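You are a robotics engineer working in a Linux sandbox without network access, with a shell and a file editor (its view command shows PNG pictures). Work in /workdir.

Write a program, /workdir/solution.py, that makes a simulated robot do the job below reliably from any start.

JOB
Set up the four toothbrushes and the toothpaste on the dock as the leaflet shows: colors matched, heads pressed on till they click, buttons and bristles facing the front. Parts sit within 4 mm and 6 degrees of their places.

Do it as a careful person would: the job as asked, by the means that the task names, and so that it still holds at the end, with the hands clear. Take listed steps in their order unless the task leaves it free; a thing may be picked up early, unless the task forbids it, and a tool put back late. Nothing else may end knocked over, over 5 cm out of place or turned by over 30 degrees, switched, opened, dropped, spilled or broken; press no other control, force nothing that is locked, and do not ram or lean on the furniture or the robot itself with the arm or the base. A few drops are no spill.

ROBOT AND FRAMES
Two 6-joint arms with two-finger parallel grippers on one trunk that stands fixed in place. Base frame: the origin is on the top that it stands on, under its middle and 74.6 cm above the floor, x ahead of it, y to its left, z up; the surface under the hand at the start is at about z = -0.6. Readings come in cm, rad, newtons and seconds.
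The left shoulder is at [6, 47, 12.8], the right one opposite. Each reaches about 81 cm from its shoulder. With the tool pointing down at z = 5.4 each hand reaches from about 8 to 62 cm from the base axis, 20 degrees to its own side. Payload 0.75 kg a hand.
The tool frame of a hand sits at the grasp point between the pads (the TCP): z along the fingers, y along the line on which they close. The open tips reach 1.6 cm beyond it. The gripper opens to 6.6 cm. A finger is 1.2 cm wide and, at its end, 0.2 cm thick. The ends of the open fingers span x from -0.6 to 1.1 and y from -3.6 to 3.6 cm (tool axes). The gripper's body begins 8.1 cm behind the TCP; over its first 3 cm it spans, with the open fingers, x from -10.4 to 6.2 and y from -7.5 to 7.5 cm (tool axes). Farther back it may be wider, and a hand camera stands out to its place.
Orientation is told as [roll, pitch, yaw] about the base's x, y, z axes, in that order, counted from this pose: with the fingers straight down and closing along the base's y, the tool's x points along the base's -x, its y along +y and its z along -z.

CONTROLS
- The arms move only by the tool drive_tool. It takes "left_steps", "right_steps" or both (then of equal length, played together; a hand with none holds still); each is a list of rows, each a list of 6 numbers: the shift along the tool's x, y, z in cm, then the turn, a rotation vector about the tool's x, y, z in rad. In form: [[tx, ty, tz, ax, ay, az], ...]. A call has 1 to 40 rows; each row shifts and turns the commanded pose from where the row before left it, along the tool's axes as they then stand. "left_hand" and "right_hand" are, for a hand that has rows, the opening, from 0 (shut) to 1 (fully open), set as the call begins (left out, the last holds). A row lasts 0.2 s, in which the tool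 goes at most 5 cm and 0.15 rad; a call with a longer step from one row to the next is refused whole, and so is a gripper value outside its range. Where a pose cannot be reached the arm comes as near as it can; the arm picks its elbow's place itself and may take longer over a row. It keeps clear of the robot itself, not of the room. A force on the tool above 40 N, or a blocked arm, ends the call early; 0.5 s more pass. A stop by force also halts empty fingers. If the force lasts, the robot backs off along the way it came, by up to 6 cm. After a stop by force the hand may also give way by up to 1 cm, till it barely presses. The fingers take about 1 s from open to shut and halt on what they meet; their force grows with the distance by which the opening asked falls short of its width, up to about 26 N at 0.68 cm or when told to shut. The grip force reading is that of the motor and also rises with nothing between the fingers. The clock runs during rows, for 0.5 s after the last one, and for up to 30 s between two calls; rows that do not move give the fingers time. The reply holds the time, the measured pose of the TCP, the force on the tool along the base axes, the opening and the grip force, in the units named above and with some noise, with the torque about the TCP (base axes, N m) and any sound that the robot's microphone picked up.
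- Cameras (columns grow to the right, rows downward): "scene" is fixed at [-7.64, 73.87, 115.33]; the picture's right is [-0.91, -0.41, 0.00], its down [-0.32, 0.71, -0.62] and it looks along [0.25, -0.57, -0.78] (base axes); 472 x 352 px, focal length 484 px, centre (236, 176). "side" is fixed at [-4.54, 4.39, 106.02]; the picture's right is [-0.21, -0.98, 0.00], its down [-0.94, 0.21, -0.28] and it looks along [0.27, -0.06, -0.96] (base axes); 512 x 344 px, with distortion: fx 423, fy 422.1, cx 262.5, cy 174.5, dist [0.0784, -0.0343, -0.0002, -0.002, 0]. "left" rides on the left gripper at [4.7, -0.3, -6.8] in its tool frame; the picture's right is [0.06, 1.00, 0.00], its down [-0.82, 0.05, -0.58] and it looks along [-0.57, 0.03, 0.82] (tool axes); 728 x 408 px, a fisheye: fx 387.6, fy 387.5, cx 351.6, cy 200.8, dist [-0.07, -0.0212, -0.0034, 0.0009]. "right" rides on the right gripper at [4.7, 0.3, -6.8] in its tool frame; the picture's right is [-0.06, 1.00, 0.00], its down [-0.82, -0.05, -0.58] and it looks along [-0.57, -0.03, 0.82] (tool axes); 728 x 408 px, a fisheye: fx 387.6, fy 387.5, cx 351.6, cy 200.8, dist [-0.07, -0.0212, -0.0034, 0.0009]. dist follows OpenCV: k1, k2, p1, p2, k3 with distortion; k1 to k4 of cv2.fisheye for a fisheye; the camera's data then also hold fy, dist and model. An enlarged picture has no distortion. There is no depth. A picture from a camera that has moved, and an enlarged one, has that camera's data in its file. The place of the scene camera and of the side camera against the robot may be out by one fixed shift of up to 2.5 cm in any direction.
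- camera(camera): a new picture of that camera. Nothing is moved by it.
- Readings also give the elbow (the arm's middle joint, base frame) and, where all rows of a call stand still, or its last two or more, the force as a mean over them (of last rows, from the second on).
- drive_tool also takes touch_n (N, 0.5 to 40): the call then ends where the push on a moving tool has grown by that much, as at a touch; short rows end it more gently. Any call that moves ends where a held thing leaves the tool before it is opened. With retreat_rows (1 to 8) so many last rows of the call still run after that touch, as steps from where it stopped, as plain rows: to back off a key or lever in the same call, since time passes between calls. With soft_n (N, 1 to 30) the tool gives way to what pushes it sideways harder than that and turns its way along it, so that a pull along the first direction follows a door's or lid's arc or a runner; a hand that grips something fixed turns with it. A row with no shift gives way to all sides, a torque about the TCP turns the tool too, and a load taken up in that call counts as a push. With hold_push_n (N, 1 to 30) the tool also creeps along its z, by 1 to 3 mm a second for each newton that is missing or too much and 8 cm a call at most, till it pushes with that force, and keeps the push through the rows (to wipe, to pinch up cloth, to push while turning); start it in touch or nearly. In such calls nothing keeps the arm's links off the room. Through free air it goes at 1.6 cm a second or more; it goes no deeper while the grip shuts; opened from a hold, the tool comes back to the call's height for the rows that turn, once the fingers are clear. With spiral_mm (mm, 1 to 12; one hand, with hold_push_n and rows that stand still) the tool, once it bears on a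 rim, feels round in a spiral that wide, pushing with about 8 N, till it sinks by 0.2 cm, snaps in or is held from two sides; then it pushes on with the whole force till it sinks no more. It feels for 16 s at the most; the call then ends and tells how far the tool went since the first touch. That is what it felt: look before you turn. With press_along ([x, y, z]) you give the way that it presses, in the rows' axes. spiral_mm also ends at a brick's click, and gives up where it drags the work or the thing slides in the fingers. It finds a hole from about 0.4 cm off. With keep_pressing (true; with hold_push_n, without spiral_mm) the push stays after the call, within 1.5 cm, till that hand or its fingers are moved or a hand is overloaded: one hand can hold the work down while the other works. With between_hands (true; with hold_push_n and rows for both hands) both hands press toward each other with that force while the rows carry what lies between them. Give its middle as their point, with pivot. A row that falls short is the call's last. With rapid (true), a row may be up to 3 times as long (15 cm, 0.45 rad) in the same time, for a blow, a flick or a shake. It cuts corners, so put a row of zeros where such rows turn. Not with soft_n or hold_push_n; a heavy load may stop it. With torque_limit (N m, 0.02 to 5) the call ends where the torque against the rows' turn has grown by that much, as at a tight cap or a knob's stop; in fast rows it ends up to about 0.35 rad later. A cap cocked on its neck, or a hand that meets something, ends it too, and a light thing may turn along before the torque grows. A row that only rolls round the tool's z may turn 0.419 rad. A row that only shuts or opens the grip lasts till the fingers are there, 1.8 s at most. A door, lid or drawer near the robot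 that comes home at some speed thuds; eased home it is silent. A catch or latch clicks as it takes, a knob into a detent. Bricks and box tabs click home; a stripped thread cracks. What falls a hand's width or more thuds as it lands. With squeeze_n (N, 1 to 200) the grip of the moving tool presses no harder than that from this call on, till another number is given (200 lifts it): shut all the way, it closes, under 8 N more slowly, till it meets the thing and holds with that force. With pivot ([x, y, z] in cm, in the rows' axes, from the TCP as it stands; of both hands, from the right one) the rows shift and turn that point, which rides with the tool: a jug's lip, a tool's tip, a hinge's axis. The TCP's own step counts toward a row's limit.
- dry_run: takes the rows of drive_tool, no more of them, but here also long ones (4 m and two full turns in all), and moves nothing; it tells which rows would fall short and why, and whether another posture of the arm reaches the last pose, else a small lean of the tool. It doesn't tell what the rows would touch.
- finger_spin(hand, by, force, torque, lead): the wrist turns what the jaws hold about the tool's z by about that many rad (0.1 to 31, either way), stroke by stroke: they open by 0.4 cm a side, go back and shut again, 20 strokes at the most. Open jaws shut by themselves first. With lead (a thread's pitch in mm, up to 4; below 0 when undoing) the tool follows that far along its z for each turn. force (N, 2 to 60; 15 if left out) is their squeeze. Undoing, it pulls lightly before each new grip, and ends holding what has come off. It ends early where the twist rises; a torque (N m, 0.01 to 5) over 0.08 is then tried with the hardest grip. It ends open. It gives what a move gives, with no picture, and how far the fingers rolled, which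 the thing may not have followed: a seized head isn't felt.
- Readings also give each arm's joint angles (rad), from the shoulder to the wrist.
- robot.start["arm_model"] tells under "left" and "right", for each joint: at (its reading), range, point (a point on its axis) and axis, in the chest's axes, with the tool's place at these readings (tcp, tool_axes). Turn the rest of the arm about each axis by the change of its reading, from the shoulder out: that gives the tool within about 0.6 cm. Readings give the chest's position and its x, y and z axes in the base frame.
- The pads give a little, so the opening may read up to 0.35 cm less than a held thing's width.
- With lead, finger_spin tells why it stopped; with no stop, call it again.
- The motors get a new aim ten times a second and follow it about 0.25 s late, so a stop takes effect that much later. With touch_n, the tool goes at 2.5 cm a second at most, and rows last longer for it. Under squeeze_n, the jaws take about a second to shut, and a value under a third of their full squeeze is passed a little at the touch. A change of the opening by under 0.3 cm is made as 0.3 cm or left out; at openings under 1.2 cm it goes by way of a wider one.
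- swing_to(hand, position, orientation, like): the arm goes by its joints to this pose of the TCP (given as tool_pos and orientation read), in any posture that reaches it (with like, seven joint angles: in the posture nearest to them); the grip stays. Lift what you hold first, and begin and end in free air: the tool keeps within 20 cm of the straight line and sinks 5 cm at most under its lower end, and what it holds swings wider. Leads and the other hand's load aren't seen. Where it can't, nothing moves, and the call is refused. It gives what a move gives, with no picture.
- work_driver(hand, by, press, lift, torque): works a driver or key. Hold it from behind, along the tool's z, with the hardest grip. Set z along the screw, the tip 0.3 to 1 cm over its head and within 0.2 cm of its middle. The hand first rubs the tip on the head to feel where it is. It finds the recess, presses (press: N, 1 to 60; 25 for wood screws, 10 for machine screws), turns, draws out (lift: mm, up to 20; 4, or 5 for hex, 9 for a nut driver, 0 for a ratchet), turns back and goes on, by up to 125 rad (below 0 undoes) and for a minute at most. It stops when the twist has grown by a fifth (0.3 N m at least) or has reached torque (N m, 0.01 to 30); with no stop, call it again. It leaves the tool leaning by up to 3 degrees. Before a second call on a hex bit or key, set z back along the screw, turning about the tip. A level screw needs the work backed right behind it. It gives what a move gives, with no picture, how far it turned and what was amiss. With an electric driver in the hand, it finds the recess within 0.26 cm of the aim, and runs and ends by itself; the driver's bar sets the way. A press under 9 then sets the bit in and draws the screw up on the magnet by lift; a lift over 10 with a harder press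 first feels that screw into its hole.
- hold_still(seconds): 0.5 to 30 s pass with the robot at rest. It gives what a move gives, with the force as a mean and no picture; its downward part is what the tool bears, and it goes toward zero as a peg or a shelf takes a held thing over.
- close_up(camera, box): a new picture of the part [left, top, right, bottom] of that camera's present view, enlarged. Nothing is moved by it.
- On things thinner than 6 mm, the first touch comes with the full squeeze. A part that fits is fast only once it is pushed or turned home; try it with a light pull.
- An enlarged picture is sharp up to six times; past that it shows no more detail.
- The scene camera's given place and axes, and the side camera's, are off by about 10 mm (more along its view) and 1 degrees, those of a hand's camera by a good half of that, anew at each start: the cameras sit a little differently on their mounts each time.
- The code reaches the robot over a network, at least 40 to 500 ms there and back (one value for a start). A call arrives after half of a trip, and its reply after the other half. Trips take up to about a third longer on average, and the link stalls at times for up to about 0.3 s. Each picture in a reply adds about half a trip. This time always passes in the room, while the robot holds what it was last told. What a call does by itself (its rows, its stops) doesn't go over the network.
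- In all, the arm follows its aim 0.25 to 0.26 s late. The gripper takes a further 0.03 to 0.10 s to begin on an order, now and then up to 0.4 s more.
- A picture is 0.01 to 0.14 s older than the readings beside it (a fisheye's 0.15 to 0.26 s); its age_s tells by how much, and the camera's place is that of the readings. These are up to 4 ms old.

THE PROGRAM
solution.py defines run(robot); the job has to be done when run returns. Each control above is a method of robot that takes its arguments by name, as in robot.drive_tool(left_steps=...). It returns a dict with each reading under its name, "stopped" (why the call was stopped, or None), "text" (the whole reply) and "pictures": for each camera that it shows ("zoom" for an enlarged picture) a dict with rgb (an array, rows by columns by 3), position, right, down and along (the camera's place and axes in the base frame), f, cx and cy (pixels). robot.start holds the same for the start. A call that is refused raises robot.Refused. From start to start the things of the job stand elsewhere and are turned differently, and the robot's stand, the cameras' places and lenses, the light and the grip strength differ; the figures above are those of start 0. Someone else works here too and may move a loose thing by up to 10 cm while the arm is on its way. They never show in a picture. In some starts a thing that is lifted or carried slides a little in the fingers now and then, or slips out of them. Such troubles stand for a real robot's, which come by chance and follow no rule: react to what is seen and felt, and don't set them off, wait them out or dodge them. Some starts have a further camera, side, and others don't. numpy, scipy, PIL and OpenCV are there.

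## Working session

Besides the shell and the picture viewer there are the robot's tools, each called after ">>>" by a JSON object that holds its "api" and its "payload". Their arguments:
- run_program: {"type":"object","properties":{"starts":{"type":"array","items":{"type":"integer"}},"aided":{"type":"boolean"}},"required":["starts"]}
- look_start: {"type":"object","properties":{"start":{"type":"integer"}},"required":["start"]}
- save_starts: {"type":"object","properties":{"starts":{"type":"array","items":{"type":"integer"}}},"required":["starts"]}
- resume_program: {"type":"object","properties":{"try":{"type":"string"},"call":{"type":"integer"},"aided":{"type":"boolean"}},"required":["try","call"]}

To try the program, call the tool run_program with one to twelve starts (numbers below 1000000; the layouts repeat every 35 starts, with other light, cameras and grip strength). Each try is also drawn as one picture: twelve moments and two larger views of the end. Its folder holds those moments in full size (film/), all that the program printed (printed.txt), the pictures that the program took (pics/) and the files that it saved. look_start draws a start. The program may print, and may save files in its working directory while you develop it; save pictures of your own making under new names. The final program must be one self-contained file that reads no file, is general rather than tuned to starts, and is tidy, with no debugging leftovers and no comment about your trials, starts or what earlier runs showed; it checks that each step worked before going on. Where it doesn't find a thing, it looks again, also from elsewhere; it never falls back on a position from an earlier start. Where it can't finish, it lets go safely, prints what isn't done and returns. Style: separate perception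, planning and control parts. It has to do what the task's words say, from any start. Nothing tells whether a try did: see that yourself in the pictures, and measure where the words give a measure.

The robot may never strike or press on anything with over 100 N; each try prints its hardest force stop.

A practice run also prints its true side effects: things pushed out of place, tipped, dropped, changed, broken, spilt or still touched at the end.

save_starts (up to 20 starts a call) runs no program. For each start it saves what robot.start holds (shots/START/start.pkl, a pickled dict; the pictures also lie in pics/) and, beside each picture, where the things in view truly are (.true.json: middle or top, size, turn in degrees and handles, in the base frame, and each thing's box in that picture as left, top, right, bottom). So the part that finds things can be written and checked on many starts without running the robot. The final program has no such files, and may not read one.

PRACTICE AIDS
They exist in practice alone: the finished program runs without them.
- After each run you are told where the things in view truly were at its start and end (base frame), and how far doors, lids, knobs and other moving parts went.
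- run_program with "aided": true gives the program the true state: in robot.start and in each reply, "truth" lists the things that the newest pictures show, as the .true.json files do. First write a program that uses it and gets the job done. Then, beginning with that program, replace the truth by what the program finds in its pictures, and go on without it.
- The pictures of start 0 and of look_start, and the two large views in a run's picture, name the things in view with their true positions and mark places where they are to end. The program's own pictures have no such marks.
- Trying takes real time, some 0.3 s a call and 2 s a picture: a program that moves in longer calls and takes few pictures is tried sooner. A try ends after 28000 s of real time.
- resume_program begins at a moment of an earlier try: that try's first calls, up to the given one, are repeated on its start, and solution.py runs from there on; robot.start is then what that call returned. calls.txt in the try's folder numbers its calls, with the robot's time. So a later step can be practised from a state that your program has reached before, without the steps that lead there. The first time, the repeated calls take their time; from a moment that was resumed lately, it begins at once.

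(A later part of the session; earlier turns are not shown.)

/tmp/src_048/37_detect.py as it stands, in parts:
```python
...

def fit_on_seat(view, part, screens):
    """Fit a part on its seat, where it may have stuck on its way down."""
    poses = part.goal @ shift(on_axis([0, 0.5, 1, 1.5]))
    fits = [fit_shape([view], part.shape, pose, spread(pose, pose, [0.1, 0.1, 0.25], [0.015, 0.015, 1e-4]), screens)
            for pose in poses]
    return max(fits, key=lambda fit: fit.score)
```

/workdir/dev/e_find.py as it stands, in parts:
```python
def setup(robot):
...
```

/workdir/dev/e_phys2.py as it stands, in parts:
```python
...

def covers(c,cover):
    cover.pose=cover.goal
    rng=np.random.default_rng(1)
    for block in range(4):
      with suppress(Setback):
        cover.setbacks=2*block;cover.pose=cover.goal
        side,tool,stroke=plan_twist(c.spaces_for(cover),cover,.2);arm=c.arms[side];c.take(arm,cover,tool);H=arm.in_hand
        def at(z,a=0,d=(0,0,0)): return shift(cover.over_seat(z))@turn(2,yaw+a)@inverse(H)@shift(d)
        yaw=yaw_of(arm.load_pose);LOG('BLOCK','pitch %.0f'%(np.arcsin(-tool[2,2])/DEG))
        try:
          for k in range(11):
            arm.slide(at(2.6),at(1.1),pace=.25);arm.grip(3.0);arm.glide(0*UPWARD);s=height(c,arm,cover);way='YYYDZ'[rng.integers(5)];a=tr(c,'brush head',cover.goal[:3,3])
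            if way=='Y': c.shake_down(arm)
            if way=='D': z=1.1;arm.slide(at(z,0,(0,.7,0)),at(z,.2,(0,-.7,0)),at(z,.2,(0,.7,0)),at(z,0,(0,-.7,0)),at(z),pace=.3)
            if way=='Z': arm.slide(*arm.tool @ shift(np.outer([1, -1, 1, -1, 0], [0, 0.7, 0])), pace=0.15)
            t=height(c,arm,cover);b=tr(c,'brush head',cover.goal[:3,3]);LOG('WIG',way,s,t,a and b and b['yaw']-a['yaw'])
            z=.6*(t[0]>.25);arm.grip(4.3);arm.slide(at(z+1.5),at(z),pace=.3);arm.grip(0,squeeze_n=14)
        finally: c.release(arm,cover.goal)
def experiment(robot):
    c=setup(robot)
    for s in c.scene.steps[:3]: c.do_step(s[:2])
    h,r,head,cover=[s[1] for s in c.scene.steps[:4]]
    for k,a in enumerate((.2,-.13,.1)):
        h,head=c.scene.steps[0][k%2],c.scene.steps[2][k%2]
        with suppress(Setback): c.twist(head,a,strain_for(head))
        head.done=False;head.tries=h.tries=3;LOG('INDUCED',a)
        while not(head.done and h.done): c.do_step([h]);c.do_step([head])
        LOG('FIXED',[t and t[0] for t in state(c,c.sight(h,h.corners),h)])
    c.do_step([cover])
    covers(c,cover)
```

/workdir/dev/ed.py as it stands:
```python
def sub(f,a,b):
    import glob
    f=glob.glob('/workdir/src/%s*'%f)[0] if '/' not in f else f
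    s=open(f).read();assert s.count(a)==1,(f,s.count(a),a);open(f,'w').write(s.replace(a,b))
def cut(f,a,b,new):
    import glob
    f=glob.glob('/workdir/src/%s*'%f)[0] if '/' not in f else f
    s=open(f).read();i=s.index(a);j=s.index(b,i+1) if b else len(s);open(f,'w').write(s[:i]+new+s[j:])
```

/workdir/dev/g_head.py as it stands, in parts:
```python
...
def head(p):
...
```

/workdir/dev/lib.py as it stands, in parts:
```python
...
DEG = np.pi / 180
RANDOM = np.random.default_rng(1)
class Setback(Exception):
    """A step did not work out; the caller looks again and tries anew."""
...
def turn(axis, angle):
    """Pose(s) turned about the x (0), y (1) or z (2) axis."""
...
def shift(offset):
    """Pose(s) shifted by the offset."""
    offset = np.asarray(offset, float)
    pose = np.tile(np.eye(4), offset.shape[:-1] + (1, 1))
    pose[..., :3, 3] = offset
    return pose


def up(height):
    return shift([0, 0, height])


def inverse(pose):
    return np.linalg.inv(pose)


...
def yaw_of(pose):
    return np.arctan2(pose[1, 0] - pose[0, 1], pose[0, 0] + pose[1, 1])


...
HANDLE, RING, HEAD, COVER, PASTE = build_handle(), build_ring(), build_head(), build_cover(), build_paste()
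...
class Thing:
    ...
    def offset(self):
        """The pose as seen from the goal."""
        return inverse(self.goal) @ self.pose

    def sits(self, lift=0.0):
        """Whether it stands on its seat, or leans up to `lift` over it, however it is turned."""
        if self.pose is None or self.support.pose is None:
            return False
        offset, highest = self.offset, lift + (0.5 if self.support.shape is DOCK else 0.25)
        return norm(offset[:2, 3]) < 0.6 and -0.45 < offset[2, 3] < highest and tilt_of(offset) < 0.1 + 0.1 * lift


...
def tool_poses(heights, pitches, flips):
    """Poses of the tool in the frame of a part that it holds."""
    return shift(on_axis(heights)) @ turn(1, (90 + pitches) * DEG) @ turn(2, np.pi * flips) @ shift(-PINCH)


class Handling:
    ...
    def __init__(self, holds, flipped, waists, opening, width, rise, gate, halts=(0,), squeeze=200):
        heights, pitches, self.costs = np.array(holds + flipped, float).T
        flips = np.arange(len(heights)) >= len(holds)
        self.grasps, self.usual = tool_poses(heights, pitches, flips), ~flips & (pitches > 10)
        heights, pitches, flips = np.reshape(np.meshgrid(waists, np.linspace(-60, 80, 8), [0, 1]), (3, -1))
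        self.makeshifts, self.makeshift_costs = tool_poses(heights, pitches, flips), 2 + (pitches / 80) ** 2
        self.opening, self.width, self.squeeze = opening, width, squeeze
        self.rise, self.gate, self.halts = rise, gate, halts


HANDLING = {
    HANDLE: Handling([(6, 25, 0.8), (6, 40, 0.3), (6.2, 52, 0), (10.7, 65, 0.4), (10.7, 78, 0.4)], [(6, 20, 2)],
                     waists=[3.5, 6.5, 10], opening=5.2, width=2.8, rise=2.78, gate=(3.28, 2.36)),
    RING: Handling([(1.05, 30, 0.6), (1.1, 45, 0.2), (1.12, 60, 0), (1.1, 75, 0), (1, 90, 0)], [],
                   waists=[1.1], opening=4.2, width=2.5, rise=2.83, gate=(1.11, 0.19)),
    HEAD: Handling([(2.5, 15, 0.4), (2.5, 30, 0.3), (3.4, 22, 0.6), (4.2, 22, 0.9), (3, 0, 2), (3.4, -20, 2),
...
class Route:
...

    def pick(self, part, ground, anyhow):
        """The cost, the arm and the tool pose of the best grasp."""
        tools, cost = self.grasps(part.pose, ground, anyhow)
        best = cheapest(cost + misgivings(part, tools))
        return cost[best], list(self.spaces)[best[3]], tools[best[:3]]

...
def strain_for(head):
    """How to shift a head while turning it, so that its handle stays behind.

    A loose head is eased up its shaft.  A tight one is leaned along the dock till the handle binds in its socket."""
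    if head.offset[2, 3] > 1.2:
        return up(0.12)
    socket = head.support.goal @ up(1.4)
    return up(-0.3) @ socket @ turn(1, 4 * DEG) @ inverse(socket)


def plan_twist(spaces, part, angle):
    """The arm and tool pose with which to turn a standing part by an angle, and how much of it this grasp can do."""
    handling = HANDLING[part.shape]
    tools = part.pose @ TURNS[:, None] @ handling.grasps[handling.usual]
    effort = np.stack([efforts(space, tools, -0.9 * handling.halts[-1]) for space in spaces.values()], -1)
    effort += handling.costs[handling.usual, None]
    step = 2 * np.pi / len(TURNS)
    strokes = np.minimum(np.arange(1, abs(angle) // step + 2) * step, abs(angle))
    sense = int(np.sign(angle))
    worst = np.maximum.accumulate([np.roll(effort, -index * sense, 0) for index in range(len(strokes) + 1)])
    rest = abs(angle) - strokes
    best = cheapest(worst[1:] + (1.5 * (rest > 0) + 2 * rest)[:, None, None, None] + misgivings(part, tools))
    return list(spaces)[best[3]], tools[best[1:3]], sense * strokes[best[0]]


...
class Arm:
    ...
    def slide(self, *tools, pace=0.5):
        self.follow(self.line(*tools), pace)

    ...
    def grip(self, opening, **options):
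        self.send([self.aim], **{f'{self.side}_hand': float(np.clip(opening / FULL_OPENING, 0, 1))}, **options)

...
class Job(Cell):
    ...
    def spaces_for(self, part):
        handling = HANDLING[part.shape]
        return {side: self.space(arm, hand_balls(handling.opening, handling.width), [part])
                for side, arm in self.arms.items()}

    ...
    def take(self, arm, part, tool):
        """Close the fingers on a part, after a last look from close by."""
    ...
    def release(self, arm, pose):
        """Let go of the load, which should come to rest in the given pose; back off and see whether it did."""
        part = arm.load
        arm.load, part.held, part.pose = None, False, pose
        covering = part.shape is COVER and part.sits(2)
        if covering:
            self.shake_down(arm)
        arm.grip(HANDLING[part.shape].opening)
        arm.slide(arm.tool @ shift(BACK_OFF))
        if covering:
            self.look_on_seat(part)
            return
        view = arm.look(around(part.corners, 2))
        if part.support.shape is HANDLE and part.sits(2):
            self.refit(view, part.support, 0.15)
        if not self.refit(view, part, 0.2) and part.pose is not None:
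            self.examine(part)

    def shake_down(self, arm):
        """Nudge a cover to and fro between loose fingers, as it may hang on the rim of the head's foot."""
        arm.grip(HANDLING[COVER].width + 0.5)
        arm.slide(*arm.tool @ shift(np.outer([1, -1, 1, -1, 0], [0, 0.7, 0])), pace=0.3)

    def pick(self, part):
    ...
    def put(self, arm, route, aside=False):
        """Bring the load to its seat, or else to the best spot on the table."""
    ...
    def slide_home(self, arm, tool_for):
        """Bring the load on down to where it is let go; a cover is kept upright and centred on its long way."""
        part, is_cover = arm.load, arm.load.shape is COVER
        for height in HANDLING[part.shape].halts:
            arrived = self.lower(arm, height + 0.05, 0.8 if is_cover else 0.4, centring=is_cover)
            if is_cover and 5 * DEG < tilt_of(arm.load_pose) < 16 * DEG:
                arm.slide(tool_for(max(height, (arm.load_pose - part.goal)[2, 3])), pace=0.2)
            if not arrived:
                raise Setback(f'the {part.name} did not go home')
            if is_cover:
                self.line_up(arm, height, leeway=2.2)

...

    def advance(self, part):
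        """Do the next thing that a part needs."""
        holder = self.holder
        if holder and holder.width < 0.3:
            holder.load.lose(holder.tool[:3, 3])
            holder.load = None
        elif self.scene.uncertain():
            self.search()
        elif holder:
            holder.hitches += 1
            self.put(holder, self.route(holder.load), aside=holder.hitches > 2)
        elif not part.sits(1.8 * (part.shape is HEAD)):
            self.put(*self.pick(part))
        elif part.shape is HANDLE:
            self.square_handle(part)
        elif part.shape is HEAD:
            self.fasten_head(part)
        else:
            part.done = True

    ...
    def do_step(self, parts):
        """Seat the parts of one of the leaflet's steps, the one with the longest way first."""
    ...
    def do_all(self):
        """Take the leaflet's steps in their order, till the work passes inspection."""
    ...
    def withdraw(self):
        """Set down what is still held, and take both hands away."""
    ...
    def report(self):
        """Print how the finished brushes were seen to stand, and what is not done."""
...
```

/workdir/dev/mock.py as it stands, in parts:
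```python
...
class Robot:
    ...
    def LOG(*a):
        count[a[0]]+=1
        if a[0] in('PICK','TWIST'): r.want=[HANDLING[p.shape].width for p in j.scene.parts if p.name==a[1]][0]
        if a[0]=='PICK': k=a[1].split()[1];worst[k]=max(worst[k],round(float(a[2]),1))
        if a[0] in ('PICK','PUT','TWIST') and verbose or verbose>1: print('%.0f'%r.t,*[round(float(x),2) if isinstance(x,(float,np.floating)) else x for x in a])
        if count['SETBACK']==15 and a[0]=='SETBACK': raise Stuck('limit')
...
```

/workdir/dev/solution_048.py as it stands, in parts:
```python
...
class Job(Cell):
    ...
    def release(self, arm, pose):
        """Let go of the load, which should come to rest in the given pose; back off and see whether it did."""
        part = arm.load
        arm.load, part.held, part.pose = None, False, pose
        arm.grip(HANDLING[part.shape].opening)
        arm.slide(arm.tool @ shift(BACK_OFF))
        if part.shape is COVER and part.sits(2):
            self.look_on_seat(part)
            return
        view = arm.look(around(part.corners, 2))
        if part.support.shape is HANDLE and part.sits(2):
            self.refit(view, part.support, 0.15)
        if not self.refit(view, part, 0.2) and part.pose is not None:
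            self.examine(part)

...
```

```bash
cd /workdir; R=$(ls runs | tail -1 | cut -c1-3); for s in 123 124 128 129; do echo == $s; grep -E "  skew|TWIST .* head|INDUCED|FIXED|SETBACK|Error" runs/${R}_start$s/log.txt | cut -c1-5,19-110 | sed 's/ \[[^]]*$//; s/ pitch.*//'; grep -E " (BLOCK|WIG) " runs/${R}_start$s/log.txt | cut -c19- | sed 's/WIG//; s/, /,/g' | tr '\n' ';' | sed 's/BLOCK/\nBLOCK/g; s/(-0\.[0-9]*,0)/_/g'; echo; done
```

```text
== 123
 301   skew -62.314 handle 1.674 True True True z 1.535
 301 TWIST blue head left 62.314 62.314 lean 0.0 False z 1.535
 316   skew -0.762 handle 1.966 True True True z 1.583
 316 TWIST blue head left 0.762 0.762 lean 0.0 True z 1.583
 338   skew -0.391 handle 2.387 True True True z -0.025
 373   skew -80.509 handle 0.476 True True True z 1.461
 373 TWIST pink head left 80.509 80.509 lean 0.0 False z 1.461
 387   skew -0.918 handle 1.407 True True True z 1.489
 387 TWIST pink head left 0.918 0.918 lean 0.0 True z 1.489
 408   skew 0.63 handle 0.853 True True True z -0.071
 408 TWIST blue head left 11.459 11.459 lean 4.0 False z -0.025
 417 INDUCED 0.2
 435   skew 6.489 handle 0.425 True True True z -0.132
 435 TWIST blue head left -6.489 -6.489 lean 4.0 False z -0.132
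 449   skew 0.446 handle -0.51 True True True z -0.068
 451 FIXED [1.0, 3.0, 2.0]
 451 TWIST pink head left -7.448 -7.448 lean 4.0 False z -0.071
 460 INDUCED -0.13
 466   skew -5.699 handle 0.577 True True True z 0.073
 466 TWIST pink head left 5.699 5.699 lean 4.0 False z 0.073
 479   skew -4.555 handle 4.468 True True True z 0.071
 479 TWIST pink head left 4.555 4.555 lean 4.0 False z 0.071
 494   skew -0.837 handle 5.202 True True True z -0.027
 513 FIXED [2.0, 1.0, 2.0]
 513 TWIST blue head left 5.73 5.73 lean 4.0 False z -0.068
 523 INDUCED 0.1
 529   skew 4.502 handle 1.833 True True True z -0.007
 529 TWIST blue head left -4.502 -4.502 lean 4.0 False z -0.007
 544   skew 2.938 handle -0.239 True True True z -0.005
 546 FIXED [1.0, 5.0, 2.0]

BLOCK pitch 80; Y _ _ 0.0; Y _ _ 0.0; D _ _ 0.0; Z _ _ 0.0; Y (0.55,3) (0.55,3) 0.0; Y _ _ 0.0; Z _ _ 0.0; Z _ _ 0.0; Y (0.55,3) (0.55,1) 0.0; Y (0.55,1) (0.55,1) 0.0; Z _ _ 0.0;
BLOCK pitch 80; Y (0.6,0) (0.6,0) 0.0; Y _ _ 0.0; Z (0.6,3) (0.6,3) 0.0; Y (0.6,3) (0.6,3) 0.0; Y (0.6,1) (0.6,1) 0.0; D (0.6,1) (0.6,1) 0.0; Y (0.6,2) (0.6,1) 0.0; Y (0.6,1) (0.6,1) 0.0; Y (0.6,2) (0.6,2) 0.0; Z (0.6,1) (0.6,2) 0.0; D _ _ 0.0;
BLOCK pitch 80; Z _ _ 0.0; Y _ _ 0.0; Z (0.58,1) (0.58,1) 0.0; Y (0.58,1) (0.58,1) 0.0; Y (0.58,1) (0.58,1) 0.0; D (0.58,1) (0.58,0) 0.0; Y (0.58,0) (0.58,0) 0.0; Y (0.58,1) (0.58,1) 0.0; Y (0.58,1) (0.58,1) 0.0; Y _ _ 0.0; Z _ _ 0.0;
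BLOCK pitch 80; Y (0.56,2) (0.56,2) 0.0; Y (0.56,1) (0.56,1) 0.0; Y (0.56,1) (0.56,0) 0.0; Z (0.56,0) (0.56,0) 0.0; Y (2.06,1) (2.06,1) 0.0; Y (0.56,1) (0.56,0) 0.0; Y (0.56,2) (0.56,2) 0.0; Y (0.56,1) (0.56,1) 0.0; D (0.56,1) (0.56,0) 0.0; Y (0.56,2) (0.56,2) 0.0; Y (0.56,1) (0.56,1) 0.0;
== 124
 342   skew 7.977 handle -0.082 True True True z 1.462
 342 TWIST blue head left -7.977 -7.977 lean 0.0 False z 1.462
 356   skew 0.346 handle -0.35 True True True z 1.412
 356 TWIST blue head left -0.346 -0.346 lean 0.0 True z 1.412
 376   skew -1.839 handle 0.993 True True True z -0.004
 418   skew 5.951 handle -3.16 True True True z 1.452
 418 TWIST pink head right -5.951 -5.951 lean 0.0 False z 1.452
 430   skew 2.385 handle -3.503 True True True z 1.453
 430 TWIST pink head right -2.385 -2.385 lean 0.0 True z 1.453
 448   skew -0.761 handle -3.359 True True True z -0.136
 448 TWIST blue head left 11.459 11.459 lean 4.0 False z -0.004
 458 INDUCED 0.2
 462   skew 6.551 handle 2.899 True True True z -0.028
 462 TWIST blue head left -6.551 -6.551 lean 4.0 False z -0.028
 475   skew 4.744 handle -1.965 True True True z 0.068
 475 TWIST blue head left -4.744 -4.744 lean 4.0 False z 0.068
 488   skew 3.6 handle -5.708 True True True z 0.164
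 502 FIXED [-90.0, -87.0, -90.0]
 502 TWIST pink head right -7.448 -7.448 lean 4.0 False z -0.136
 512 INDUCED -0.13
 528   skew -4.383 handle 0.961 True True True z -0.042
 528 TWIST pink head right 4.383 4.383 lean 4.0 False z -0.042
 543   skew -0.675 handle 1.256 True True True z 0.031
 546 FIXED [-87.0, -89.0, -90.0]
 546 TWIST blue head left 5.73 5.73 lean 4.0 False z 0.006
 556 INDUCED 0.1
 560   skew 7.485 handle 2.593 True True True z -0.071
 560 TWIST blue head left -7.485 -7.485 lean 4.0 False z -0.071
 573   skew 9.284 handle -5.416 True True True z 0.025
 573 TWIST blue head left -9.284 -9.284 lean 4.0 False z 0.025
 586   skew 5.515 handle -11.272 True True True z 0.08
 586 TWIST blue head left -5.515 -5.515 lean 4.0 False z 0.08
 599   skew 4.791 handle -13.214 True True True z 0.048
 599 TWIST blue head left -4.791 -4.791 lean 4.0 False z 0.048
 612   skew 1.329 handle -14.278 True True True z 0.005
 635 FIXED [-91.0, -90.0, -90.0]

BLOCK pitch 58; Y (0.48,3) _ 0.0; Y (0.58,2) (0.58,2) 0.0; D (0.58,0) _ 0.0; Z _ _ 0.0; Y (0.58,0) (0.58,0) 0.0; Y (0.58,0) (0.58,0) 0.0; Z _ _ 0.0; Z _ _ 0.0; Y _ _ 0.0; Y (0.58,2) (0.58,3) 0.0; Z _ _ 0.0;
BLOCK pitch 58; Y (0.5,2) (-0.1,2) 0.0; Y (0.5,3) _ 0.0; Z (0.5,3) (-0.1,1) 0.0; Y (0.5,2) (0.5,3) 0.0; Y (0.5,2) (0.5,2) 0.0; D (0.6,2) _ 0.0; Y (0.5,2) (0.5,2) 0.0; Y (0.5,3) _ 0.0; Y (0.6,2) (0.5,3) 0.0; Z (0.6,2) (0.6,2) 0.0; D _ _ 0.0;
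BLOCK pitch 58; Z (0.58,0) (0.58,0) 0.0; Y (0.58,0) (0.58,0) 0.0; Z (0.58,1) (0.58,0) 0.0; Y (0.48,2) (0.48,2) 0.0; Y (0.58,1) (0.58,0) 0.0; D (0.58,1) _ 0.0; Y (0.58,1) (0.58,2) 0.0; Y (0.58,1) (0.58,0) 0.0; Y (0.58,0) (0.58,0) 0.0; Y (0.58,1) (0.58,1) 0.0; Z (0.58,1) (0.58,1) 0.0;
BLOCK pitch 70; Y (0.07,0) (0.07,0) 0.0; Y (0.77,0) (0.07,0) 0.0; Y (0.07,0) (0.07,0) 0.0; Z (0.77,0) (0.77,2) 0.0; Y (0.67,2) (0.67,2) 0.0; Y (0.07,0) (0.07,0) 0.0; Y (0.77,0) (0.07,0) 0.0; Y (0.07,0) (0.07,0) 0.0; D (0.77,1) (0.07,0) 0.0; Y (0.07,0) (0.07,0) 0.0; Y (0.07,0) (0.07,0) 0.0;
== 128
 459   skew 51.17 handle 1.37 True True True z 1.626
 459 TWIST pink head right -51.17 -51.17 lean 0.0 False z 1.626
 473   skew 3.356 handle -0.024 True True True z 1.609
 473 TWIST pink head left -3.356 -3.356 lean 0.0 True z 1.609
 497   skew 0.186 handle 0.191 True True True z 0.075
 530   skew -0.664 handle -1.48 True True True z 1.368
 530 TWIST blue head right 0.664 0.664 lean 0.0 True z 1.368
 547   skew -1.083 handle -0.338 True True True z 0.04
 547 TWIST blue head right 11.459 11.459 lean 4.0 False z 0.04
 556 INDUCED 0.2
 560   skew 9.556 handle 0.294 True True True z -0.034
 560 TWIST blue head right -9.556 -9.556 lean 4.0 False z -0.034
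 575   skew 1.671 handle -1.098 True True True z -0.132
 577 FIXED [95.0, 97.0, 96.0]
 577 TWIST pink head right -7.448 -7.448 lean 4.0 False z 0.075
 587 INDUCED -0.13
 593   skew -5.801 handle -0.55 True True True z -0.023
 593 TWIST pink head right 5.801 5.801 lean 4.0 False z -0.023
 614   skew -0.599 handle -0.333 True True True z -0.086
 616 FIXED [97.0, 95.0, 96.0]
 616 TWIST blue head right 5.73 5.73 lean 4.0 False z -0.132
 626 INDUCED 0.1
 630   skew 6.535 handle 0.764 True True True z -0.006
 630 TWIST blue head right -6.535 -6.535 lean 4.0 False z -0.006
 643   skew 1.395 handle -0.694 True True True z -0.045
 645 FIXED [95.0, 96.0, 96.0]

BLOCK pitch 70; Y (0.54,0) (0.54,0) 0.0; Y _ _ 0.0; D (0.44,2) _ 0.0; Z _ _ 0.0; Y _ _ 0.0; Y (0.44,2) (0.44,2) 0.0; Z _ _ 0.0; Z _ _ 0.0; Y (0.44,3) _ 0.0; Y (0.44,2) _ 0.0; Z (0.44,3) (0.54,1) 0.0;
BLOCK pitch 58; Y (0.48,3) (-0.12,1) 0.0; Y _ _ 0.0; Z _ _ 0.0; Y (0.48,2) _ 0.0; Y (0.58,1) (0.58,1) 0.0; D (0.48,3) _ 0.0; Y _ _ 0.0; Y (0.48,2) _ 0.0; Y _ _ 0.0; Z (0.58,1) (0.48,1) 0.0; D (0.48,3) _ 0.0;
BLOCK pitch 58; Z _ _ 0.0; Y (0.45,3) _ 0.0; Z _ _ 0.0; Y (0.45,3) _ 0.0; Y (0.45,3) _ 0.0; D (0.45,2) _ 0.0; Y _ _ 0.0; Y (0.45,3) _ 0.0; Y (0.45,3) _ 0.0; Y (0.45,2) _ 0.0; Z (0.45,3) _ 0.0;
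BLOCK pitch 58; Y _ _ 0.0; Y (0.48,2) _ 0.0; Y _ _ 0.0; Z (0.48,3) _ 0.0; Y _ _ 0.0; Y _ _ 0.0; Y (0.58,2) (0.48,2) 0.0; Y (0.48,2) _ 0.0; D (0.58,2) _ 0.0; Y _ _ 0.0; Y _ _ 0.0;
== 129
 329   skew 1.522 handle -0.602 True True True z 1.553
 329 TWIST blue head left -1.522 -1.522 lean 0.0 True z 1.553
 348   skew 1.731 handle -1.57 True True True z 0.028
 388   skew 12.86 handle 0.537 True True True z 1.579
 388 TWIST pink head left -12.86 -12.86 lean 0.0 False z 1.579
 400   skew 12.025 handle -11.913 True True True z 1.383
 400 TWIST pink head left -12.025 -12.025 lean 0.0 False z 1.383
 412   skew 9.33 handle -21.222 True True True z 1.394
 412 TWIST pink head left -9.33 -9.33 lean 0.0 False z 1.394
 424   skew 9.359 handle -29.029 True True True z 1.388
 424 TWIST pink head left -9.359 -9.359 lean 0.0 False z 1.388
 436   skew 7.994 handle -37.628 True True True z 1.375
 436 TWIST pink head left -7.994 -7.994 lean 0.0 False z 1.375
 448   skew 8.568 handle -45.675 True True True z 1.39
 448 TWIST pink head left -8.568 -8.568 lean 0.0 False z 1.39
 460   skew 7.032 handle -52.74 True True True z 1.386
 460 TWIST pink head left -7.032 -7.032 lean 0.0 False z 1.386
 472   skew 6.75 handle -58.673 True True True z 1.421
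 472 TWIST pink head left -6.75 -6.75 lean 0.0 False z 1.421
 484   skew 5.197 handle -64.003 True True True z 1.309
 484 TWIST pink head left -5.197 -5.197 lean 0.0 False z 1.309
 496   skew 5.021 handle -68.663 True True True z 1.342
 496 TWIST pink head left -5.021 -5.021 lean 0.0 False z 1.342
 508   skew 4.934 handle -73.345 True True True z 1.273
 508 TWIST pink head left -4.934 -4.934 lean 0.0 False z 1.273
 520   skew 5.022 handle -78.357 True True True z 1.342
 520 TWIST pink head left -5.022 -5.022 lean 0.0 False z 1.342
 532   skew 4.571 handle -81.853 True True True z 1.215
 532 TWIST pink head left -4.571 -4.571 lean 0.0 True z 1.215
 549   skew 4.214 handle -86.837 True True True z -0.045
 549 TWIST blue head left 11.459 11.459 lean 4.0 False z 0.028
 559 INDUCED 0.2
 563   skew 11.902 handle 0.271 True True True z -0.016
 563 TWIST blue head left -11.902 -11.902 lean 4.0 False z -0.016
 576   skew 4.873 handle -5.056 True True True z 0.025
 576 TWIST blue head left -4.873 -4.873 lean 4.0 False z 0.025
 589   skew 1.969 handle -6.437 True True True z 0.024
 604 FIXED [-94.0, -93.0, -94.0]
 604 TWIST pink head left -7.448 -7.448 lean 4.0 False z -0.045
 614 INDUCED -0.13
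 646   skew 0.228 handle -0.516 True True True z 0.08
 649 FIXED [-96.0, -96.0, -94.0]
 649 TWIST blue head left 5.73 5.73 lean 4.0 False z -0.14
 659 INDUCED 0.1
 663   skew 7.96 handle -0.003 True True True z -0.005
 663 TWIST blue head left -7.96 -7.96 lean 4.0 False z -0.005
 676   skew 5.225 handle -5.25 True True True z -0.018
 676 TWIST blue head left -5.225 -5.225 lean 4.0 False z -0.018
 689   skew 3.315 handle -8.407 True True True z -0.04
 704 FIXED [-95.0, -93.0, -94.0]

BLOCK pitch 81; Y (0.56,2) (0.56,1) 0.0; Y (0.56,2) (0.56,2) 0.0; D _ _ 0.0; Z (0.56,3) (0.56,2) 0.0; Y (0.56,2) (0.56,2) 0.0; Y _ _ 0.0; Z (0.66,1) (0.66,0) 0.0; Z _ _ 0.0; Y (0.66,0) (0.66,0) 0.0; Y (0.56,2) (0.66,1) 0.0; Z _ _ 0.0;
BLOCK pitch 80; Y (0.53,2) (0.53,2) 0.0; Y (0.53,2) (0.53,2) 0.0; Z (0.63,2) _ 0.0; Y (0.53,2) (0.53,2) 0.0; Y (0.63,1) (0.63,1) 0.0; D (0.53,2) (0.63,1) 0.0; Y (-0.07,1) (-0.07,2) 0.0; Y _ _ 0.0; Y (0.53,1) (0.53,2) 0.0; Z (0.53,2) (0.53,1) 0.0; D (0.53,2) (0.63,0) 0.0;
BLOCK pitch 80; Z _ _ 0.0; Y _ _ 0.0; Z _ _ 0.0; Y _ _ 0.0; Y (0.58,1) (0.58,1) 0.0; D (0.48,2) (0.48,2) 0.0; Y (0.48,2) (0.48,2) 0.0; Y (0.58,1) (0.58,1) 0.0; Y (0.48,2) (0.48,2) 0.0; Y (0.48,3) (0.48,3) 0.0; Z _ _ 0.0;
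BLOCK pitch 80; Y _ _ 0.0; Y (0.63,0) (0.63,0) 0.0; Y _ _ 0.0; Z (0.53,1) (0.63,1) 0.0; Y _ _ 0.0; Y (0.63,0) (0.63,1) 0.0; Y _ _ 0.0; Y (0.53,3) (0.53,3) 0.0; D (0.53,2) (0.53,1) 0.0; Y (0.53,2) (0.53,2) 0.0; Y (0.53,2) (0.53,1) 0.0;
```

```bash
cd /workdir
PYTHONPATH=dev python3 - <<'EOF'
from ed import sub,cut
sub('90','''        covering = part.shape is COVER and part.sits(2)
        if covering:
            self.shake_down(arm)
''','')
sub('90','        if covering:\n','        if part.shape is COVER and part.sits(2):\n')
cut('90','    def shake_down','    def pick(','')
sub('90','''    def advance(self, part):''','''    def shake_down(self, cover):
        """Roll a cover to and fro between loose fingers, where it has caught on the head's foot."""
        side, tool, stroke = plan_twist(self.spaces_for(cover), cover, RANDOM.choice([-0.4, 0.4]), height_cost=0.5)
        arm = self.arms[side]
        LOG('SHAKE', side, stroke / DEG, 'z', cover.offset[2, 3], 'pitch', np.arcsin(-tool[2, 2]) / DEG)
        self.take(arm, cover, tool)
        turns, nudges = np.array([0, 1, 1, 0, 0]) * stroke, np.outer([1, -1, 1, -1, 0], [0, 0.7, 0])
        try:
            arm.grip(HANDLING[COVER].width + 0.5)
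            arm.slide(*arm.load_pose @ turn(2, turns) @ inverse(arm.in_hand) @ shift(nudges), pace=0.3)
        finally:
            self.release(arm, cover.goal)

    def advance(self, part):''')
sub('90','''        elif not part.sits(1.8 * (part.shape is HEAD)):
''','''        elif part.shape is COVER and part.sits(2.2) and not part.sits() and part.tries % 5:
            self.shake_down(part)
        elif not part.sits(1.8 * (part.shape is HEAD)):
''')
sub('90','''            if not arrived:
                raise Setback(f'the {part.name} did not go home')
            if is_cover:
''','''            if not arrived and height == HANDLING[part.shape].halts[0]:
                raise Setback(f'the {part.name} did not go home')
            if arrived and is_cover:
''')
sub('55','def plan_twist(spaces, part, angle):','def plan_twist(spaces, part, angle, height_cost=0.0):')
sub('55','''    effort += handling.costs[handling.usual, None]
''','''    effort += (handling.costs + height_cost * handling.heights)[handling.usual, None]
''')
sub('55','''        heights, pitches, self.costs = np.array(holds + flipped, float).T
        flips = np.arange(len(heights)) >= len(holds)
        self.grasps, self.usual = tool_poses(heights, pitches, flips), ~flips & (pitches > 10)
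''','''        self.heights, pitches, self.costs = np.array(holds + flipped, float).T
        flips = np.arange(len(pitches)) >= len(holds)
        self.grasps, self.usual = tool_poses(self.heights, pitches, flips), ~flips & (pitches > 10)
''')
sub('55','''    A loose head is eased up its shaft.  A tight one is leaned along the dock till the handle binds in its socket."""
    if head.offset[2, 3] > 1.2:
''','''    A loose head is eased up its shaft.  One that sits deep, or has dragged the handle round before,
    is leaned along the dock till the handle binds in its socket."""
    if head.offset[2, 3] > 1.2 and abs(yaw_of(head.support.offset)) < 6 * DEG:
''')
sub('37' if 'def fit_on_seat' in open('src/37_detect.py').read() else '35','[0, 0.5, 1, 1.5]','[0, 0.6, 1.3, 2]')
s=open('dev/e_phys2.py').read()
s=s[:s.index('def covers')]+'''
def experiment(robot):
    c=setup(robot)
    c.do_all();c.report()
    for k in range(12):
        cover=c.scene.steps[3][k%4];cover.tries=0;cover.done=False
        with suppress(Setback): c.put(*c.pick(cover))
        cover.tries=1;c.do_step([cover])
    c.do_all();c.withdraw();LOG('END',[p.name for p in c.scene.parts if not p.done]);c.report()
'''
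open('dev/e_phys3.py','w').write(s)
EOF
echo "7000,25" > dev/limit.txt; python3 dev/build.py e_phys3; python3 dev/mock.py '046_start32' | tail -2
```

```text
All parts are in their places.
046_start32 sim 894 cpu 22 {'PICK': 19, 'TWIST': 5, 'SETBACK': 0} {'handle': 0.6, 'ring': 4.0, 'head': 3.7, 'cover': 3.8, 'toothpaste': 0.3} []
```

>>> {"api": "run_program", "payload": {"starts": [120,123,124,129,19,48], "aided": true}}

```text
start 120: the program ran to its end; ended at 3272 s after 1783 calls; force stops 0; side effects: none; picture: runs/052_start120/film.png
truly, at the start (base frame, cm): charging dock middle [25.3, 7.0, 1.2], turned 28.0 degrees; toothbrush handle middle [7.1, 33.5, 6.6], turned -100.0 degrees; marker ring middle [34.9, -23.7, 0.8], turned -79.0 degrees; head cover middle [14.6, -17.8, 3.3], turned -3.0 degrees; toothbrush handle middle [11.8, 26.1, 6.6], turned -49.0 degrees; marker ring middle [32.8, -12.9, 0.8], turned -79.0 degrees; head cover middle [11.0, -23.6, 3.3], turned -78.0 degrees; toothbrush handle middle [19.9, 47.7, 6.6], turned -111.0 degrees; marker ring middle [36.0, -29.1, 0.8], turned -79.0 degrees; head cover middle [48.2, -24.1, 3.3], turned 69.0 degrees; toothbrush handle middle [30.7, 29.0, 6.6], turned -45.0 degrees; marker ring middle [33.9, -18.3, 0.8], turned -79.0 degrees; head cover middle [36.6, -37.3, 3.3], turned 135.0 degrees; toothpaste dispenser middle [23.3, 25.3, 6.2], turned 42.0 degrees; brush head middle [28.5, -19.3, 3.7], turned -79.0 degrees; brush head middle [30.6, -30.1, 3.7], turned -79.0 degrees
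truly, at the end (base frame, cm): charging dock middle [25.3, 7.0, 1.2], turned 28.0 degrees; toothbrush handle middle [14.3, 1.2, 8.0], turned 28.0 degrees; marker ring middle [14.2, 1.2, 13.0], turned -99.0 degrees; head cover middle [14.3, 1.2, 17.6], turned -42.0 degrees; toothbrush handle middle [19.5, 3.9, 8.0], turned 28.0 degrees; marker ring middle [19.5, 3.9, 13.0], turned -110.0 degrees; head cover middle [30.1, 9.6, 17.6], turned -76.0 degrees; toothbrush handle middle [24.9, 6.8, 8.0], turned 29.0 degrees; marker ring middle [24.9, 6.7, 13.0], turned -149.0 degrees; head cover middle [19.6, 4.0, 17.6], turned -129.0 degrees; toothbrush handle middle [30.1, 9.6, 8.0], turned 25.0 degrees; marker ring middle [30.2, 9.6, 13.0], turned -156.0 degrees; head cover middle [24.9, 6.8, 17.6], turned 89.0 degrees; toothpaste dispenser middle [36.0, 12.7, 7.6], turned -120.0 degrees; brush head middle [14.3, 1.2, 17.2], turned 28.0 degrees; brush head middle [19.5, 3.9, 17.2], turned 30.0 degrees
blue: button +1 deg, bristles -0 deg, clicked
pink: button +1 deg, bristles +1 deg, clicked
green: button -0 deg, bristles +1 deg, clicked
orange: button -1 deg, bristles -1 deg, clicked
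All parts are in their places.
  return _methods._mean(a, axis=axis, dtype=dtype,
  ret = ret.dtype.type(ret / rcount)
Trying anew: the clear cover did not go home
Trying anew: the clear cover did not go home
Trying anew: the clear cover did not go home
Trying anew: the clear cover did not go home
blue: button +1 deg, bristles -0 deg, clicked
pink: button +0 deg, bristles +1 deg, clicked
green: button +1 deg, bristles +2 deg, clicked
orange: button -2 deg, bristles -2 deg, clicked
All parts are in their places.

start 123: the program ran to its end; ended at 3029 s after 1731 calls; force stops 0; side effects: none; picture: runs/052_start123/film.png
truly, at the start (base frame, cm): charging dock middle [29.8, 17.9, 1.6], turned 2.0 degrees; toothbrush handle middle [15.0, 29.2, 7.0], turned -96.0 degrees; marker ring middle [32.8, -27.6, 1.3], turned -102.0 degrees; head cover middle [40.5, 3.2, 3.7], turned 129.0 degrees; toothbrush handle middle [20.6, 28.6, 7.0], turned -81.0 degrees; marker ring middle [35.0, -16.8, 1.3], turned -102.0 degrees; head cover middle [34.9, 0.1, 3.7], turned -175.0 degrees; toothbrush handle middle [45.9, 45.7, 7.0], turned -123.0 degrees; marker ring middle [31.7, -33.0, 1.3], turned -102.0 degrees; head cover middle [22.7, 1.1, 3.7], turned 145.0 degrees; toothbrush handle middle [45.3, 30.2, 7.0], turned -85.0 degrees; marker ring middle [33.9, -22.2, 1.3], turned -102.0 degrees; head cover middle [46.6, -11.2, 3.7], turned 130.0 degrees; toothpaste dispenser middle [18.0, 41.6, 6.6], turned 95.0 degrees; brush head middle [27.6, -22.2, 1.1], turned 160.0 degrees; brush head middle [25.9, -35.3, 0.7], turned -122.0 degrees
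truly, at the end (base frame, cm): charging dock middle [29.8, 17.9, 1.6], turned 2.0 degrees; toothbrush handle middle [17.3, 17.4, 8.4], turned 2.0 degrees; marker ring middle [17.3, 17.4, 13.5], turned 92.0 degrees; head cover middle [35.3, 18.0, 18.0], turned 140.0 degrees; toothbrush handle middle [23.3, 17.6, 8.4], turned 3.0 degrees; marker ring middle [23.3, 17.6, 13.5], turned -117.0 degrees; head cover middle [23.3, 17.7, 18.0], turned 163.0 degrees; toothbrush handle middle [29.3, 17.9, 8.4], turned 1.0 degrees; marker ring middle [29.3, 17.9, 13.5], turned -86.0 degrees; head cover middle [29.2, 17.9, 18.0], turned 152.0 degrees; toothbrush handle middle [35.3, 18.1, 8.4], turned 4.0 degrees; marker ring middle [35.3, 18.0, 13.5], turned 57.0 degrees; head cover middle [17.4, 17.4, 18.0], turned -156.0 degrees; toothpaste dispenser middle [42.0, 18.4, 8.0], turned -152.0 degrees; brush head middle [17.3, 17.4, 17.7], turned 3.0 degrees; brush head middle [23.3, 17.6, 17.7], turned 3.0 degrees
Trying anew: something near the blue ring has moved
blue: button +0 deg, bristles -1 deg, clicked
pink: button +0 deg, bristles -0 deg, clicked
green: button -1 deg, bristles -2 deg, clicked
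orange: button +1 deg, bristles +1 deg, clicked
All parts are in their places.
blue: button +0 deg, bristles -1 deg, clicked
pink: button +1 deg, bristles +0 deg, clicked
green: button -0 deg, bristles -1 deg, clicked
orange: button +1 deg, bristles +1 deg, clicked
All parts are in their places.

start 124: the program ran to its end; ended at 2851 s after 1684 calls; force stops 0; side effects: none; picture: runs/052_start124/film.png
truly, at the start (base frame, cm): charging dock middle [38.7, -3.8, 1.5], turned -90.0 degrees; toothbrush handle middle [28.7, 27.6, 6.9], turned -91.0 degrees; marker ring middle [35.3, -37.3, 1.1], turned -91.0 degrees; head cover middle [28.3, -51.7, 3.6], turned -155.0 degrees; toothbrush handle middle [22.3, 11.9, 6.9], turned -127.0 degrees; marker ring middle [35.5, -26.3, 1.1], turned -91.0 degrees; head cover middle [16.6, -35.2, 3.6], turned -45.0 degrees; toothbrush handle middle [29.9, 33.9, 6.9], turned -52.0 degrees; marker ring middle [35.2, -42.8, 1.1], turned -91.0 degrees; head cover middle [17.2, -10.4, 3.6], turned 162.0 degrees; toothbrush handle middle [31.9, 19.6, 6.9], turned -61.0 degrees; marker ring middle [35.4, -31.8, 1.1], turned -91.0 degrees; head cover middle [43.7, -50.4, 3.6], turned 77.0 degrees; toothpaste dispenser middle [52.1, 27.9, 6.5], turned 137.0 degrees; brush head middle [28.7, -30.3, 0.9], turned 179.0 degrees; brush head middle [29.7, -42.7, 4.0], turned -91.0 degrees
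truly, at the end (base frame, cm): charging dock middle [38.7, -3.8, 1.5], turned -90.0 degrees; toothbrush handle middle [38.7, 8.6, 8.3], turned -91.0 degrees; marker ring middle [38.7, 8.6, 13.3], turned 136.0 degrees; head cover middle [38.8, -3.4, 17.9], turned 175.0 degrees; toothbrush handle middle [38.7, 2.7, 8.3], turned -90.0 degrees; marker ring middle [38.7, 2.7, 13.3], turned -156.0 degrees; head cover middle [38.7, -9.3, 17.9], turned 7.0 degrees; toothbrush handle middle [38.7, -3.4, 8.3], turned -89.0 degrees; marker ring middle [38.8, -3.4, 13.3], turned 171.0 degrees; head cover middle [38.6, 8.7, 17.9], turned 3.0 degrees; toothbrush handle middle [38.7, -9.3, 8.3], turned -89.0 degrees; marker ring middle [38.7, -9.3, 13.3], turned -30.0 degrees; head cover middle [38.6, 2.7, 17.9], turned 5.0 degrees; toothpaste dispenser middle [38.8, -16.0, 7.9], turned 77.0 degrees; brush head middle [38.7, 8.6, 17.5], turned -93.0 degrees; brush head middle [38.7, 2.7, 17.5], turned -90.0 degrees
Trying anew: the green head does not sit well in the fingers
Trying anew: the green head does not sit well in the fingers
Trying anew: the green head does not sit well in the fingers
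Trying anew: the green head does not sit well in the fingers
Trying anew: the green head does not sit well in the fingers
Trying anew: the green head does not sit well in the fingers
Trying anew: the green head does not sit well in the fingers
Trying anew: the green head does not sit well in the fingers
Trying anew: the green head does not sit well in the fingers
blue: button -3 deg, bristles -4 deg, clicked
pink: button -1 deg, bristles -1 deg, clicked
green: button -0 deg, bristles -1 deg, clicked
orange: button -0 deg, bristles +1 deg, clicked
All parts are in their places.
Trying anew: the clear cover has moved
Trying anew: the clear cover has moved
blue: button -2 deg, bristles -3 deg, clicked
pink: button -2 deg, bristles -2 deg, clicked
green: button -0 deg, bristles -1 deg, clicked
orange: button +0 deg, bristles +1 deg, clicked
All parts are in their places.

start 129: the program ran to its end; ended at 2460 s after 1458 calls; force stops 0; side effects: none; picture: runs/052_start129/film.png
truly, at the start (base frame, cm): charging dock middle [37.2, 5.9, 1.6], turned -94.0 degrees; toothbrush handle middle [34.5, 41.7, 7.0], turned -130.0 degrees; marker ring middle [30.5, -26.5, 1.3], turned -97.0 degrees; head cover middle [52.6, -20.5, 3.7], turned 32.0 degrees; toothbrush handle middle [19.2, 24.9, 7.0], turned -118.0 degrees; marker ring middle [31.9, -15.6, 1.3], turned -97.0 degrees; head cover middle [44.9, -29.9, 3.7], turned -87.0 degrees; toothbrush handle middle [30.8, 33.9, 7.0], turned -84.0 degrees; marker ring middle [29.8, -31.9, 1.3], turned -97.0 degrees; head cover middle [11.5, -16.0, 3.7], turned -144.0 degrees; toothbrush handle middle [40.5, 26.2, 7.0], turned -70.0 degrees; marker ring middle [31.2, -21.0, 1.3], turned -97.0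 degrees; head cover middle [47.0, -6.5, 3.7], turned -68.0 degrees; toothpaste dispenser middle [47.6, 33.6, 6.6], turned 166.0 degrees; brush head middle [25.8, -20.3, 4.1], turned -97.0 degrees; brush head middle [22.9, -31.0, 0.9], turned 117.0 degrees
truly, at the end (base frame, cm): charging dock middle [37.2, 5.9, 1.6], turned -94.0 degrees; toothbrush handle middle [38.2, 18.4, 8.4], turned -94.0 degrees; marker ring middle [38.2, 18.4, 13.5], turned -64.0 degrees; head cover middle [36.9, 0.4, 18.0], turned 173.0 degrees; toothbrush handle middle [37.7, 12.4, 8.4], turned -96.0 degrees; marker ring middle [37.7, 12.4, 13.5], turned -35.0 degrees; head cover middle [37.8, 12.4, 18.0], turned 82.0 degrees; toothbrush handle middle [37.3, 6.4, 8.4], turned -92.0 degrees; marker ring middle [37.2, 6.4, 13.5], turned -166.0 degrees; head cover middle [37.3, 6.4, 18.0], turned -88.0 degrees; toothbrush handle middle [36.8, 0.4, 8.4], turned -94.0 degrees; marker ring middle [36.8, 0.5, 13.5], turned -151.0 degrees; head cover middle [38.1, 18.4, 18.0], turned 118.0 degrees; toothpaste dispenser middle [36.3, -6.3, 8.0], turned -117.0 degrees; brush head middle [38.2, 18.4, 17.6], turned -94.0 degrees; brush head middle [37.7, 12.4, 17.6], turned -96.0 degrees
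blue: button +1 deg, bristles +1 deg, clicked
pink: button -3 deg, bristles -2 deg, clicked
green: button +1 deg, bristles +3 deg, clicked
orange: button -0 deg, bristles -0 deg, clicked
All parts are in their places.
blue: button -1 deg, bristles -0 deg, clicked
pink: button -3 deg, bristles -2 deg, clicked
green: button +2 deg, bristles +4 deg, clicked
orange: button -0 deg, bristles -0 deg, clicked
All parts are in their places.

start 19: the program ran to its end; ended at 3119 s after 1706 calls; force stops 1, the hardest at 40 N; side effects: none; picture: runs/052_start19/film.png
truly, at the start (base frame, cm): charging dock middle [38.7, -3.8, 1.5], turned -90.0 degrees; toothbrush handle middle [28.7, 27.6, 6.9], turned -91.0 degrees; marker ring middle [35.3, -37.3, 1.1], turned -91.0 degrees; head cover middle [28.3, -51.7, 3.6], turned -155.0 degrees; toothbrush handle middle [22.3, 11.9, 6.9], turned -127.0 degrees; marker ring middle [35.5, -26.3, 1.1], turned -91.0 degrees; head cover middle [16.6, -35.2, 3.6], turned -45.0 degrees; toothbrush handle middle [29.9, 33.9, 6.9], turned -52.0 degrees; marker ring middle [35.2, -42.8, 1.1], turned -91.0 degrees; head cover middle [17.2, -10.4, 3.6], turned 162.0 degrees; toothbrush handle middle [31.9, 19.6, 6.9], turned -61.0 degrees; marker ring middle [35.4, -31.8, 1.1], turned -91.0 degrees; head cover middle [43.7, -50.4, 3.6], turned 77.0 degrees; toothpaste dispenser middle [52.1, 27.9, 6.5], turned 137.0 degrees; brush head middle [28.7, -30.3, 0.9], turned 179.0 degrees; brush head middle [29.7, -42.7, 4.0], turned -91.0 degrees
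truly, at the end (base frame, cm): charging dock middle [38.8, -3.8, 1.5], turned -90.0 degrees; toothbrush handle middle [38.7, 8.7, 8.3], turned -89.0 degrees; marker ring middle [38.7, 8.6, 13.3], turned 149.0 degrees; head cover middle [38.7, 2.8, 17.9], turned 79.0 degrees; toothbrush handle middle [38.7, 2.7, 8.3], turned -90.0 degrees; marker ring middle [38.7, 2.7, 13.3], turned -152.0 degrees; head cover middle [38.9, -9.3, 17.9], turned -46.0 degrees; toothbrush handle middle [26.5, -9.3, 0.8], turned 54.0 degrees; marker ring middle [22.4, -6.3, 0.7], turned -126.0 degrees; head cover middle [38.8, 8.6, 17.9], turned -28.0 degrees; toothbrush handle middle [38.8, -9.4, 8.3], turned -90.0 degrees; marker ring middle [38.8, -9.3, 13.3], turned -21.0 degrees; head cover middle [38.7, -3.3, 5.0], turned 24.0 degrees; toothpaste dispenser middle [38.8, -16.0, 7.9], turned 47.0 degrees; brush head middle [38.7, 8.7, 17.5], turned -89.0 degrees; brush head middle [38.7, 2.7, 17.5], turned -90.0 degrees
blue: button -0 deg, bristles +1 deg, clicked
pink: button -1 deg, bristles -0 deg, clicked
green: button +2 deg, bristles +1 deg, clicked
orange: button -1 deg, bristles -1 deg, clicked
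All parts are in their places.
Trying anew: the clear cover has moved
Trying anew: the clear cover has moved
  return _methods._mean(a, axis=axis, dtype=dtype,
  ret = ret.dtype.type(ret / rcount)
Trying anew: the right arm was stopped: stopped in row 27 (right hand): the force on the tool passed its limit at 40 N (the readings are from after the stop); the commanded pose is now the measured one
tep
    self.advance(part)
    ~~~~~~~~~~~~^^^^^^
  File "solution.py", line 2338, in advance
    self.search()
    ~~~~~~~~~~~^^
  File "solution.py", line 1871, in search
    raise Stuck('not found: ' + ', '.join(thing.name for thing in scene.uncertain()))
<run_path>.Stuck: not found: clear cover

start 48: the program ran to its end; ended at 2876 s after 1609 calls; force stops 0; side effects: none; picture: runs/052_start48/film.png
truly, at the start (base frame, cm): charging dock middle [20.8, 4.1, 1.7], turned -42.0 degrees; toothbrush handle middle [13.0, 27.7, 7.1], turned -115.0 degrees; marker ring middle [43.9, -28.7, 1.4], turned -84.0 degrees; head cover middle [3.8, -27.9, 3.8], turned 123.0 degrees; toothbrush handle middle [18.8, 26.6, 7.1], turned -65.0 degrees; marker ring middle [42.7, -17.8, 1.4], turned -84.0 degrees; head cover middle [10.9, -19.7, 3.8], turned -162.0 degrees; toothbrush handle middle [32.4, 39.7, 7.1], turned -50.0 degrees; marker ring middle [44.4, -34.2, 1.4], turned -84.0 degrees; head cover middle [21.5, -41.3, 3.8], turned 32.0 degrees; toothbrush handle middle [26.0, 24.2, 7.1], turned -92.0 degrees; marker ring middle [43.3, -23.2, 1.4], turned -84.0 degrees; head cover middle [6.2, -15.9, 3.8], turned 119.0 degrees; toothpaste dispenser middle [4.2, 34.3, 6.7], turned -90.0 degrees; brush head middle [37.8, -23.8, 4.2], turned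 -84.0 degrees; brush head middle [38.7, -38.2, 0.4], turned -114.0 degrees
truly, at the end (base frame, cm): charging dock middle [16.4, 7.1, 1.7], turned -42.0 degrees; toothbrush handle middle [7.2, 15.5, 8.5], turned -41.0 degrees; marker ring middle [7.2, 15.4, 13.6], turned -107.0 degrees; head cover middle [7.2, 15.5, 18.1], turned 31.0 degrees; toothbrush handle middle [11.7, 11.5, 8.5], turned -43.0 degrees; marker ring middle [11.7, 11.4, 13.6], turned 75.0 degrees; head cover middle [11.7, 11.4, 18.1], turned -153.0 degrees; toothbrush handle middle [16.1, 7.4, 8.5], turned -43.0 degrees; marker ring middle [16.1, 7.4, 13.6], turned -72.0 degrees; head cover middle [20.5, 3.4, 18.1], turned -107.0 degrees; toothbrush handle middle [20.5, 3.4, 8.5], turned -43.0 degrees; marker ring middle [20.5, 3.3, 13.6], turned -102.0 degrees; head cover middle [16.0, 7.4, 18.1], turned -110.0 degrees; toothpaste dispenser middle [25.5, -1.1, 8.1], turned -23.0 degrees; brush head middle [7.2, 15.5, 17.7], turned -43.0 degrees; brush head middle [11.7, 11.5, 17.7], turned -39.0 degrees
Trying anew: the white dock is not where it was
Trying anew: no clear path
Trying anew: no clear path
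Trying anew: no clear path
Trying anew: no posture serves
blue: button +1 deg, bristles +0 deg, clicked
pink: button +2 deg, bristles +2 deg, clicked
green: button -1 deg, bristles -2 deg, clicked
orange: button -3 deg, bristles -2 deg, clicked
All parts are in their places.
  return _methods._mean(a, axis=axis, dtype=dtype,
  ret = ret.dtype.type(ret / rcount)
Trying anew: the pink handle is not where it was
blue: button +2 deg, bristles +2 deg, clicked
pink: button +1 deg, bristles -0 deg, clicked
green: button +1 deg, bristles -0 deg, clicked
orange: button -0 deg, bristles +0 deg, clicked
All parts are in their places.
```

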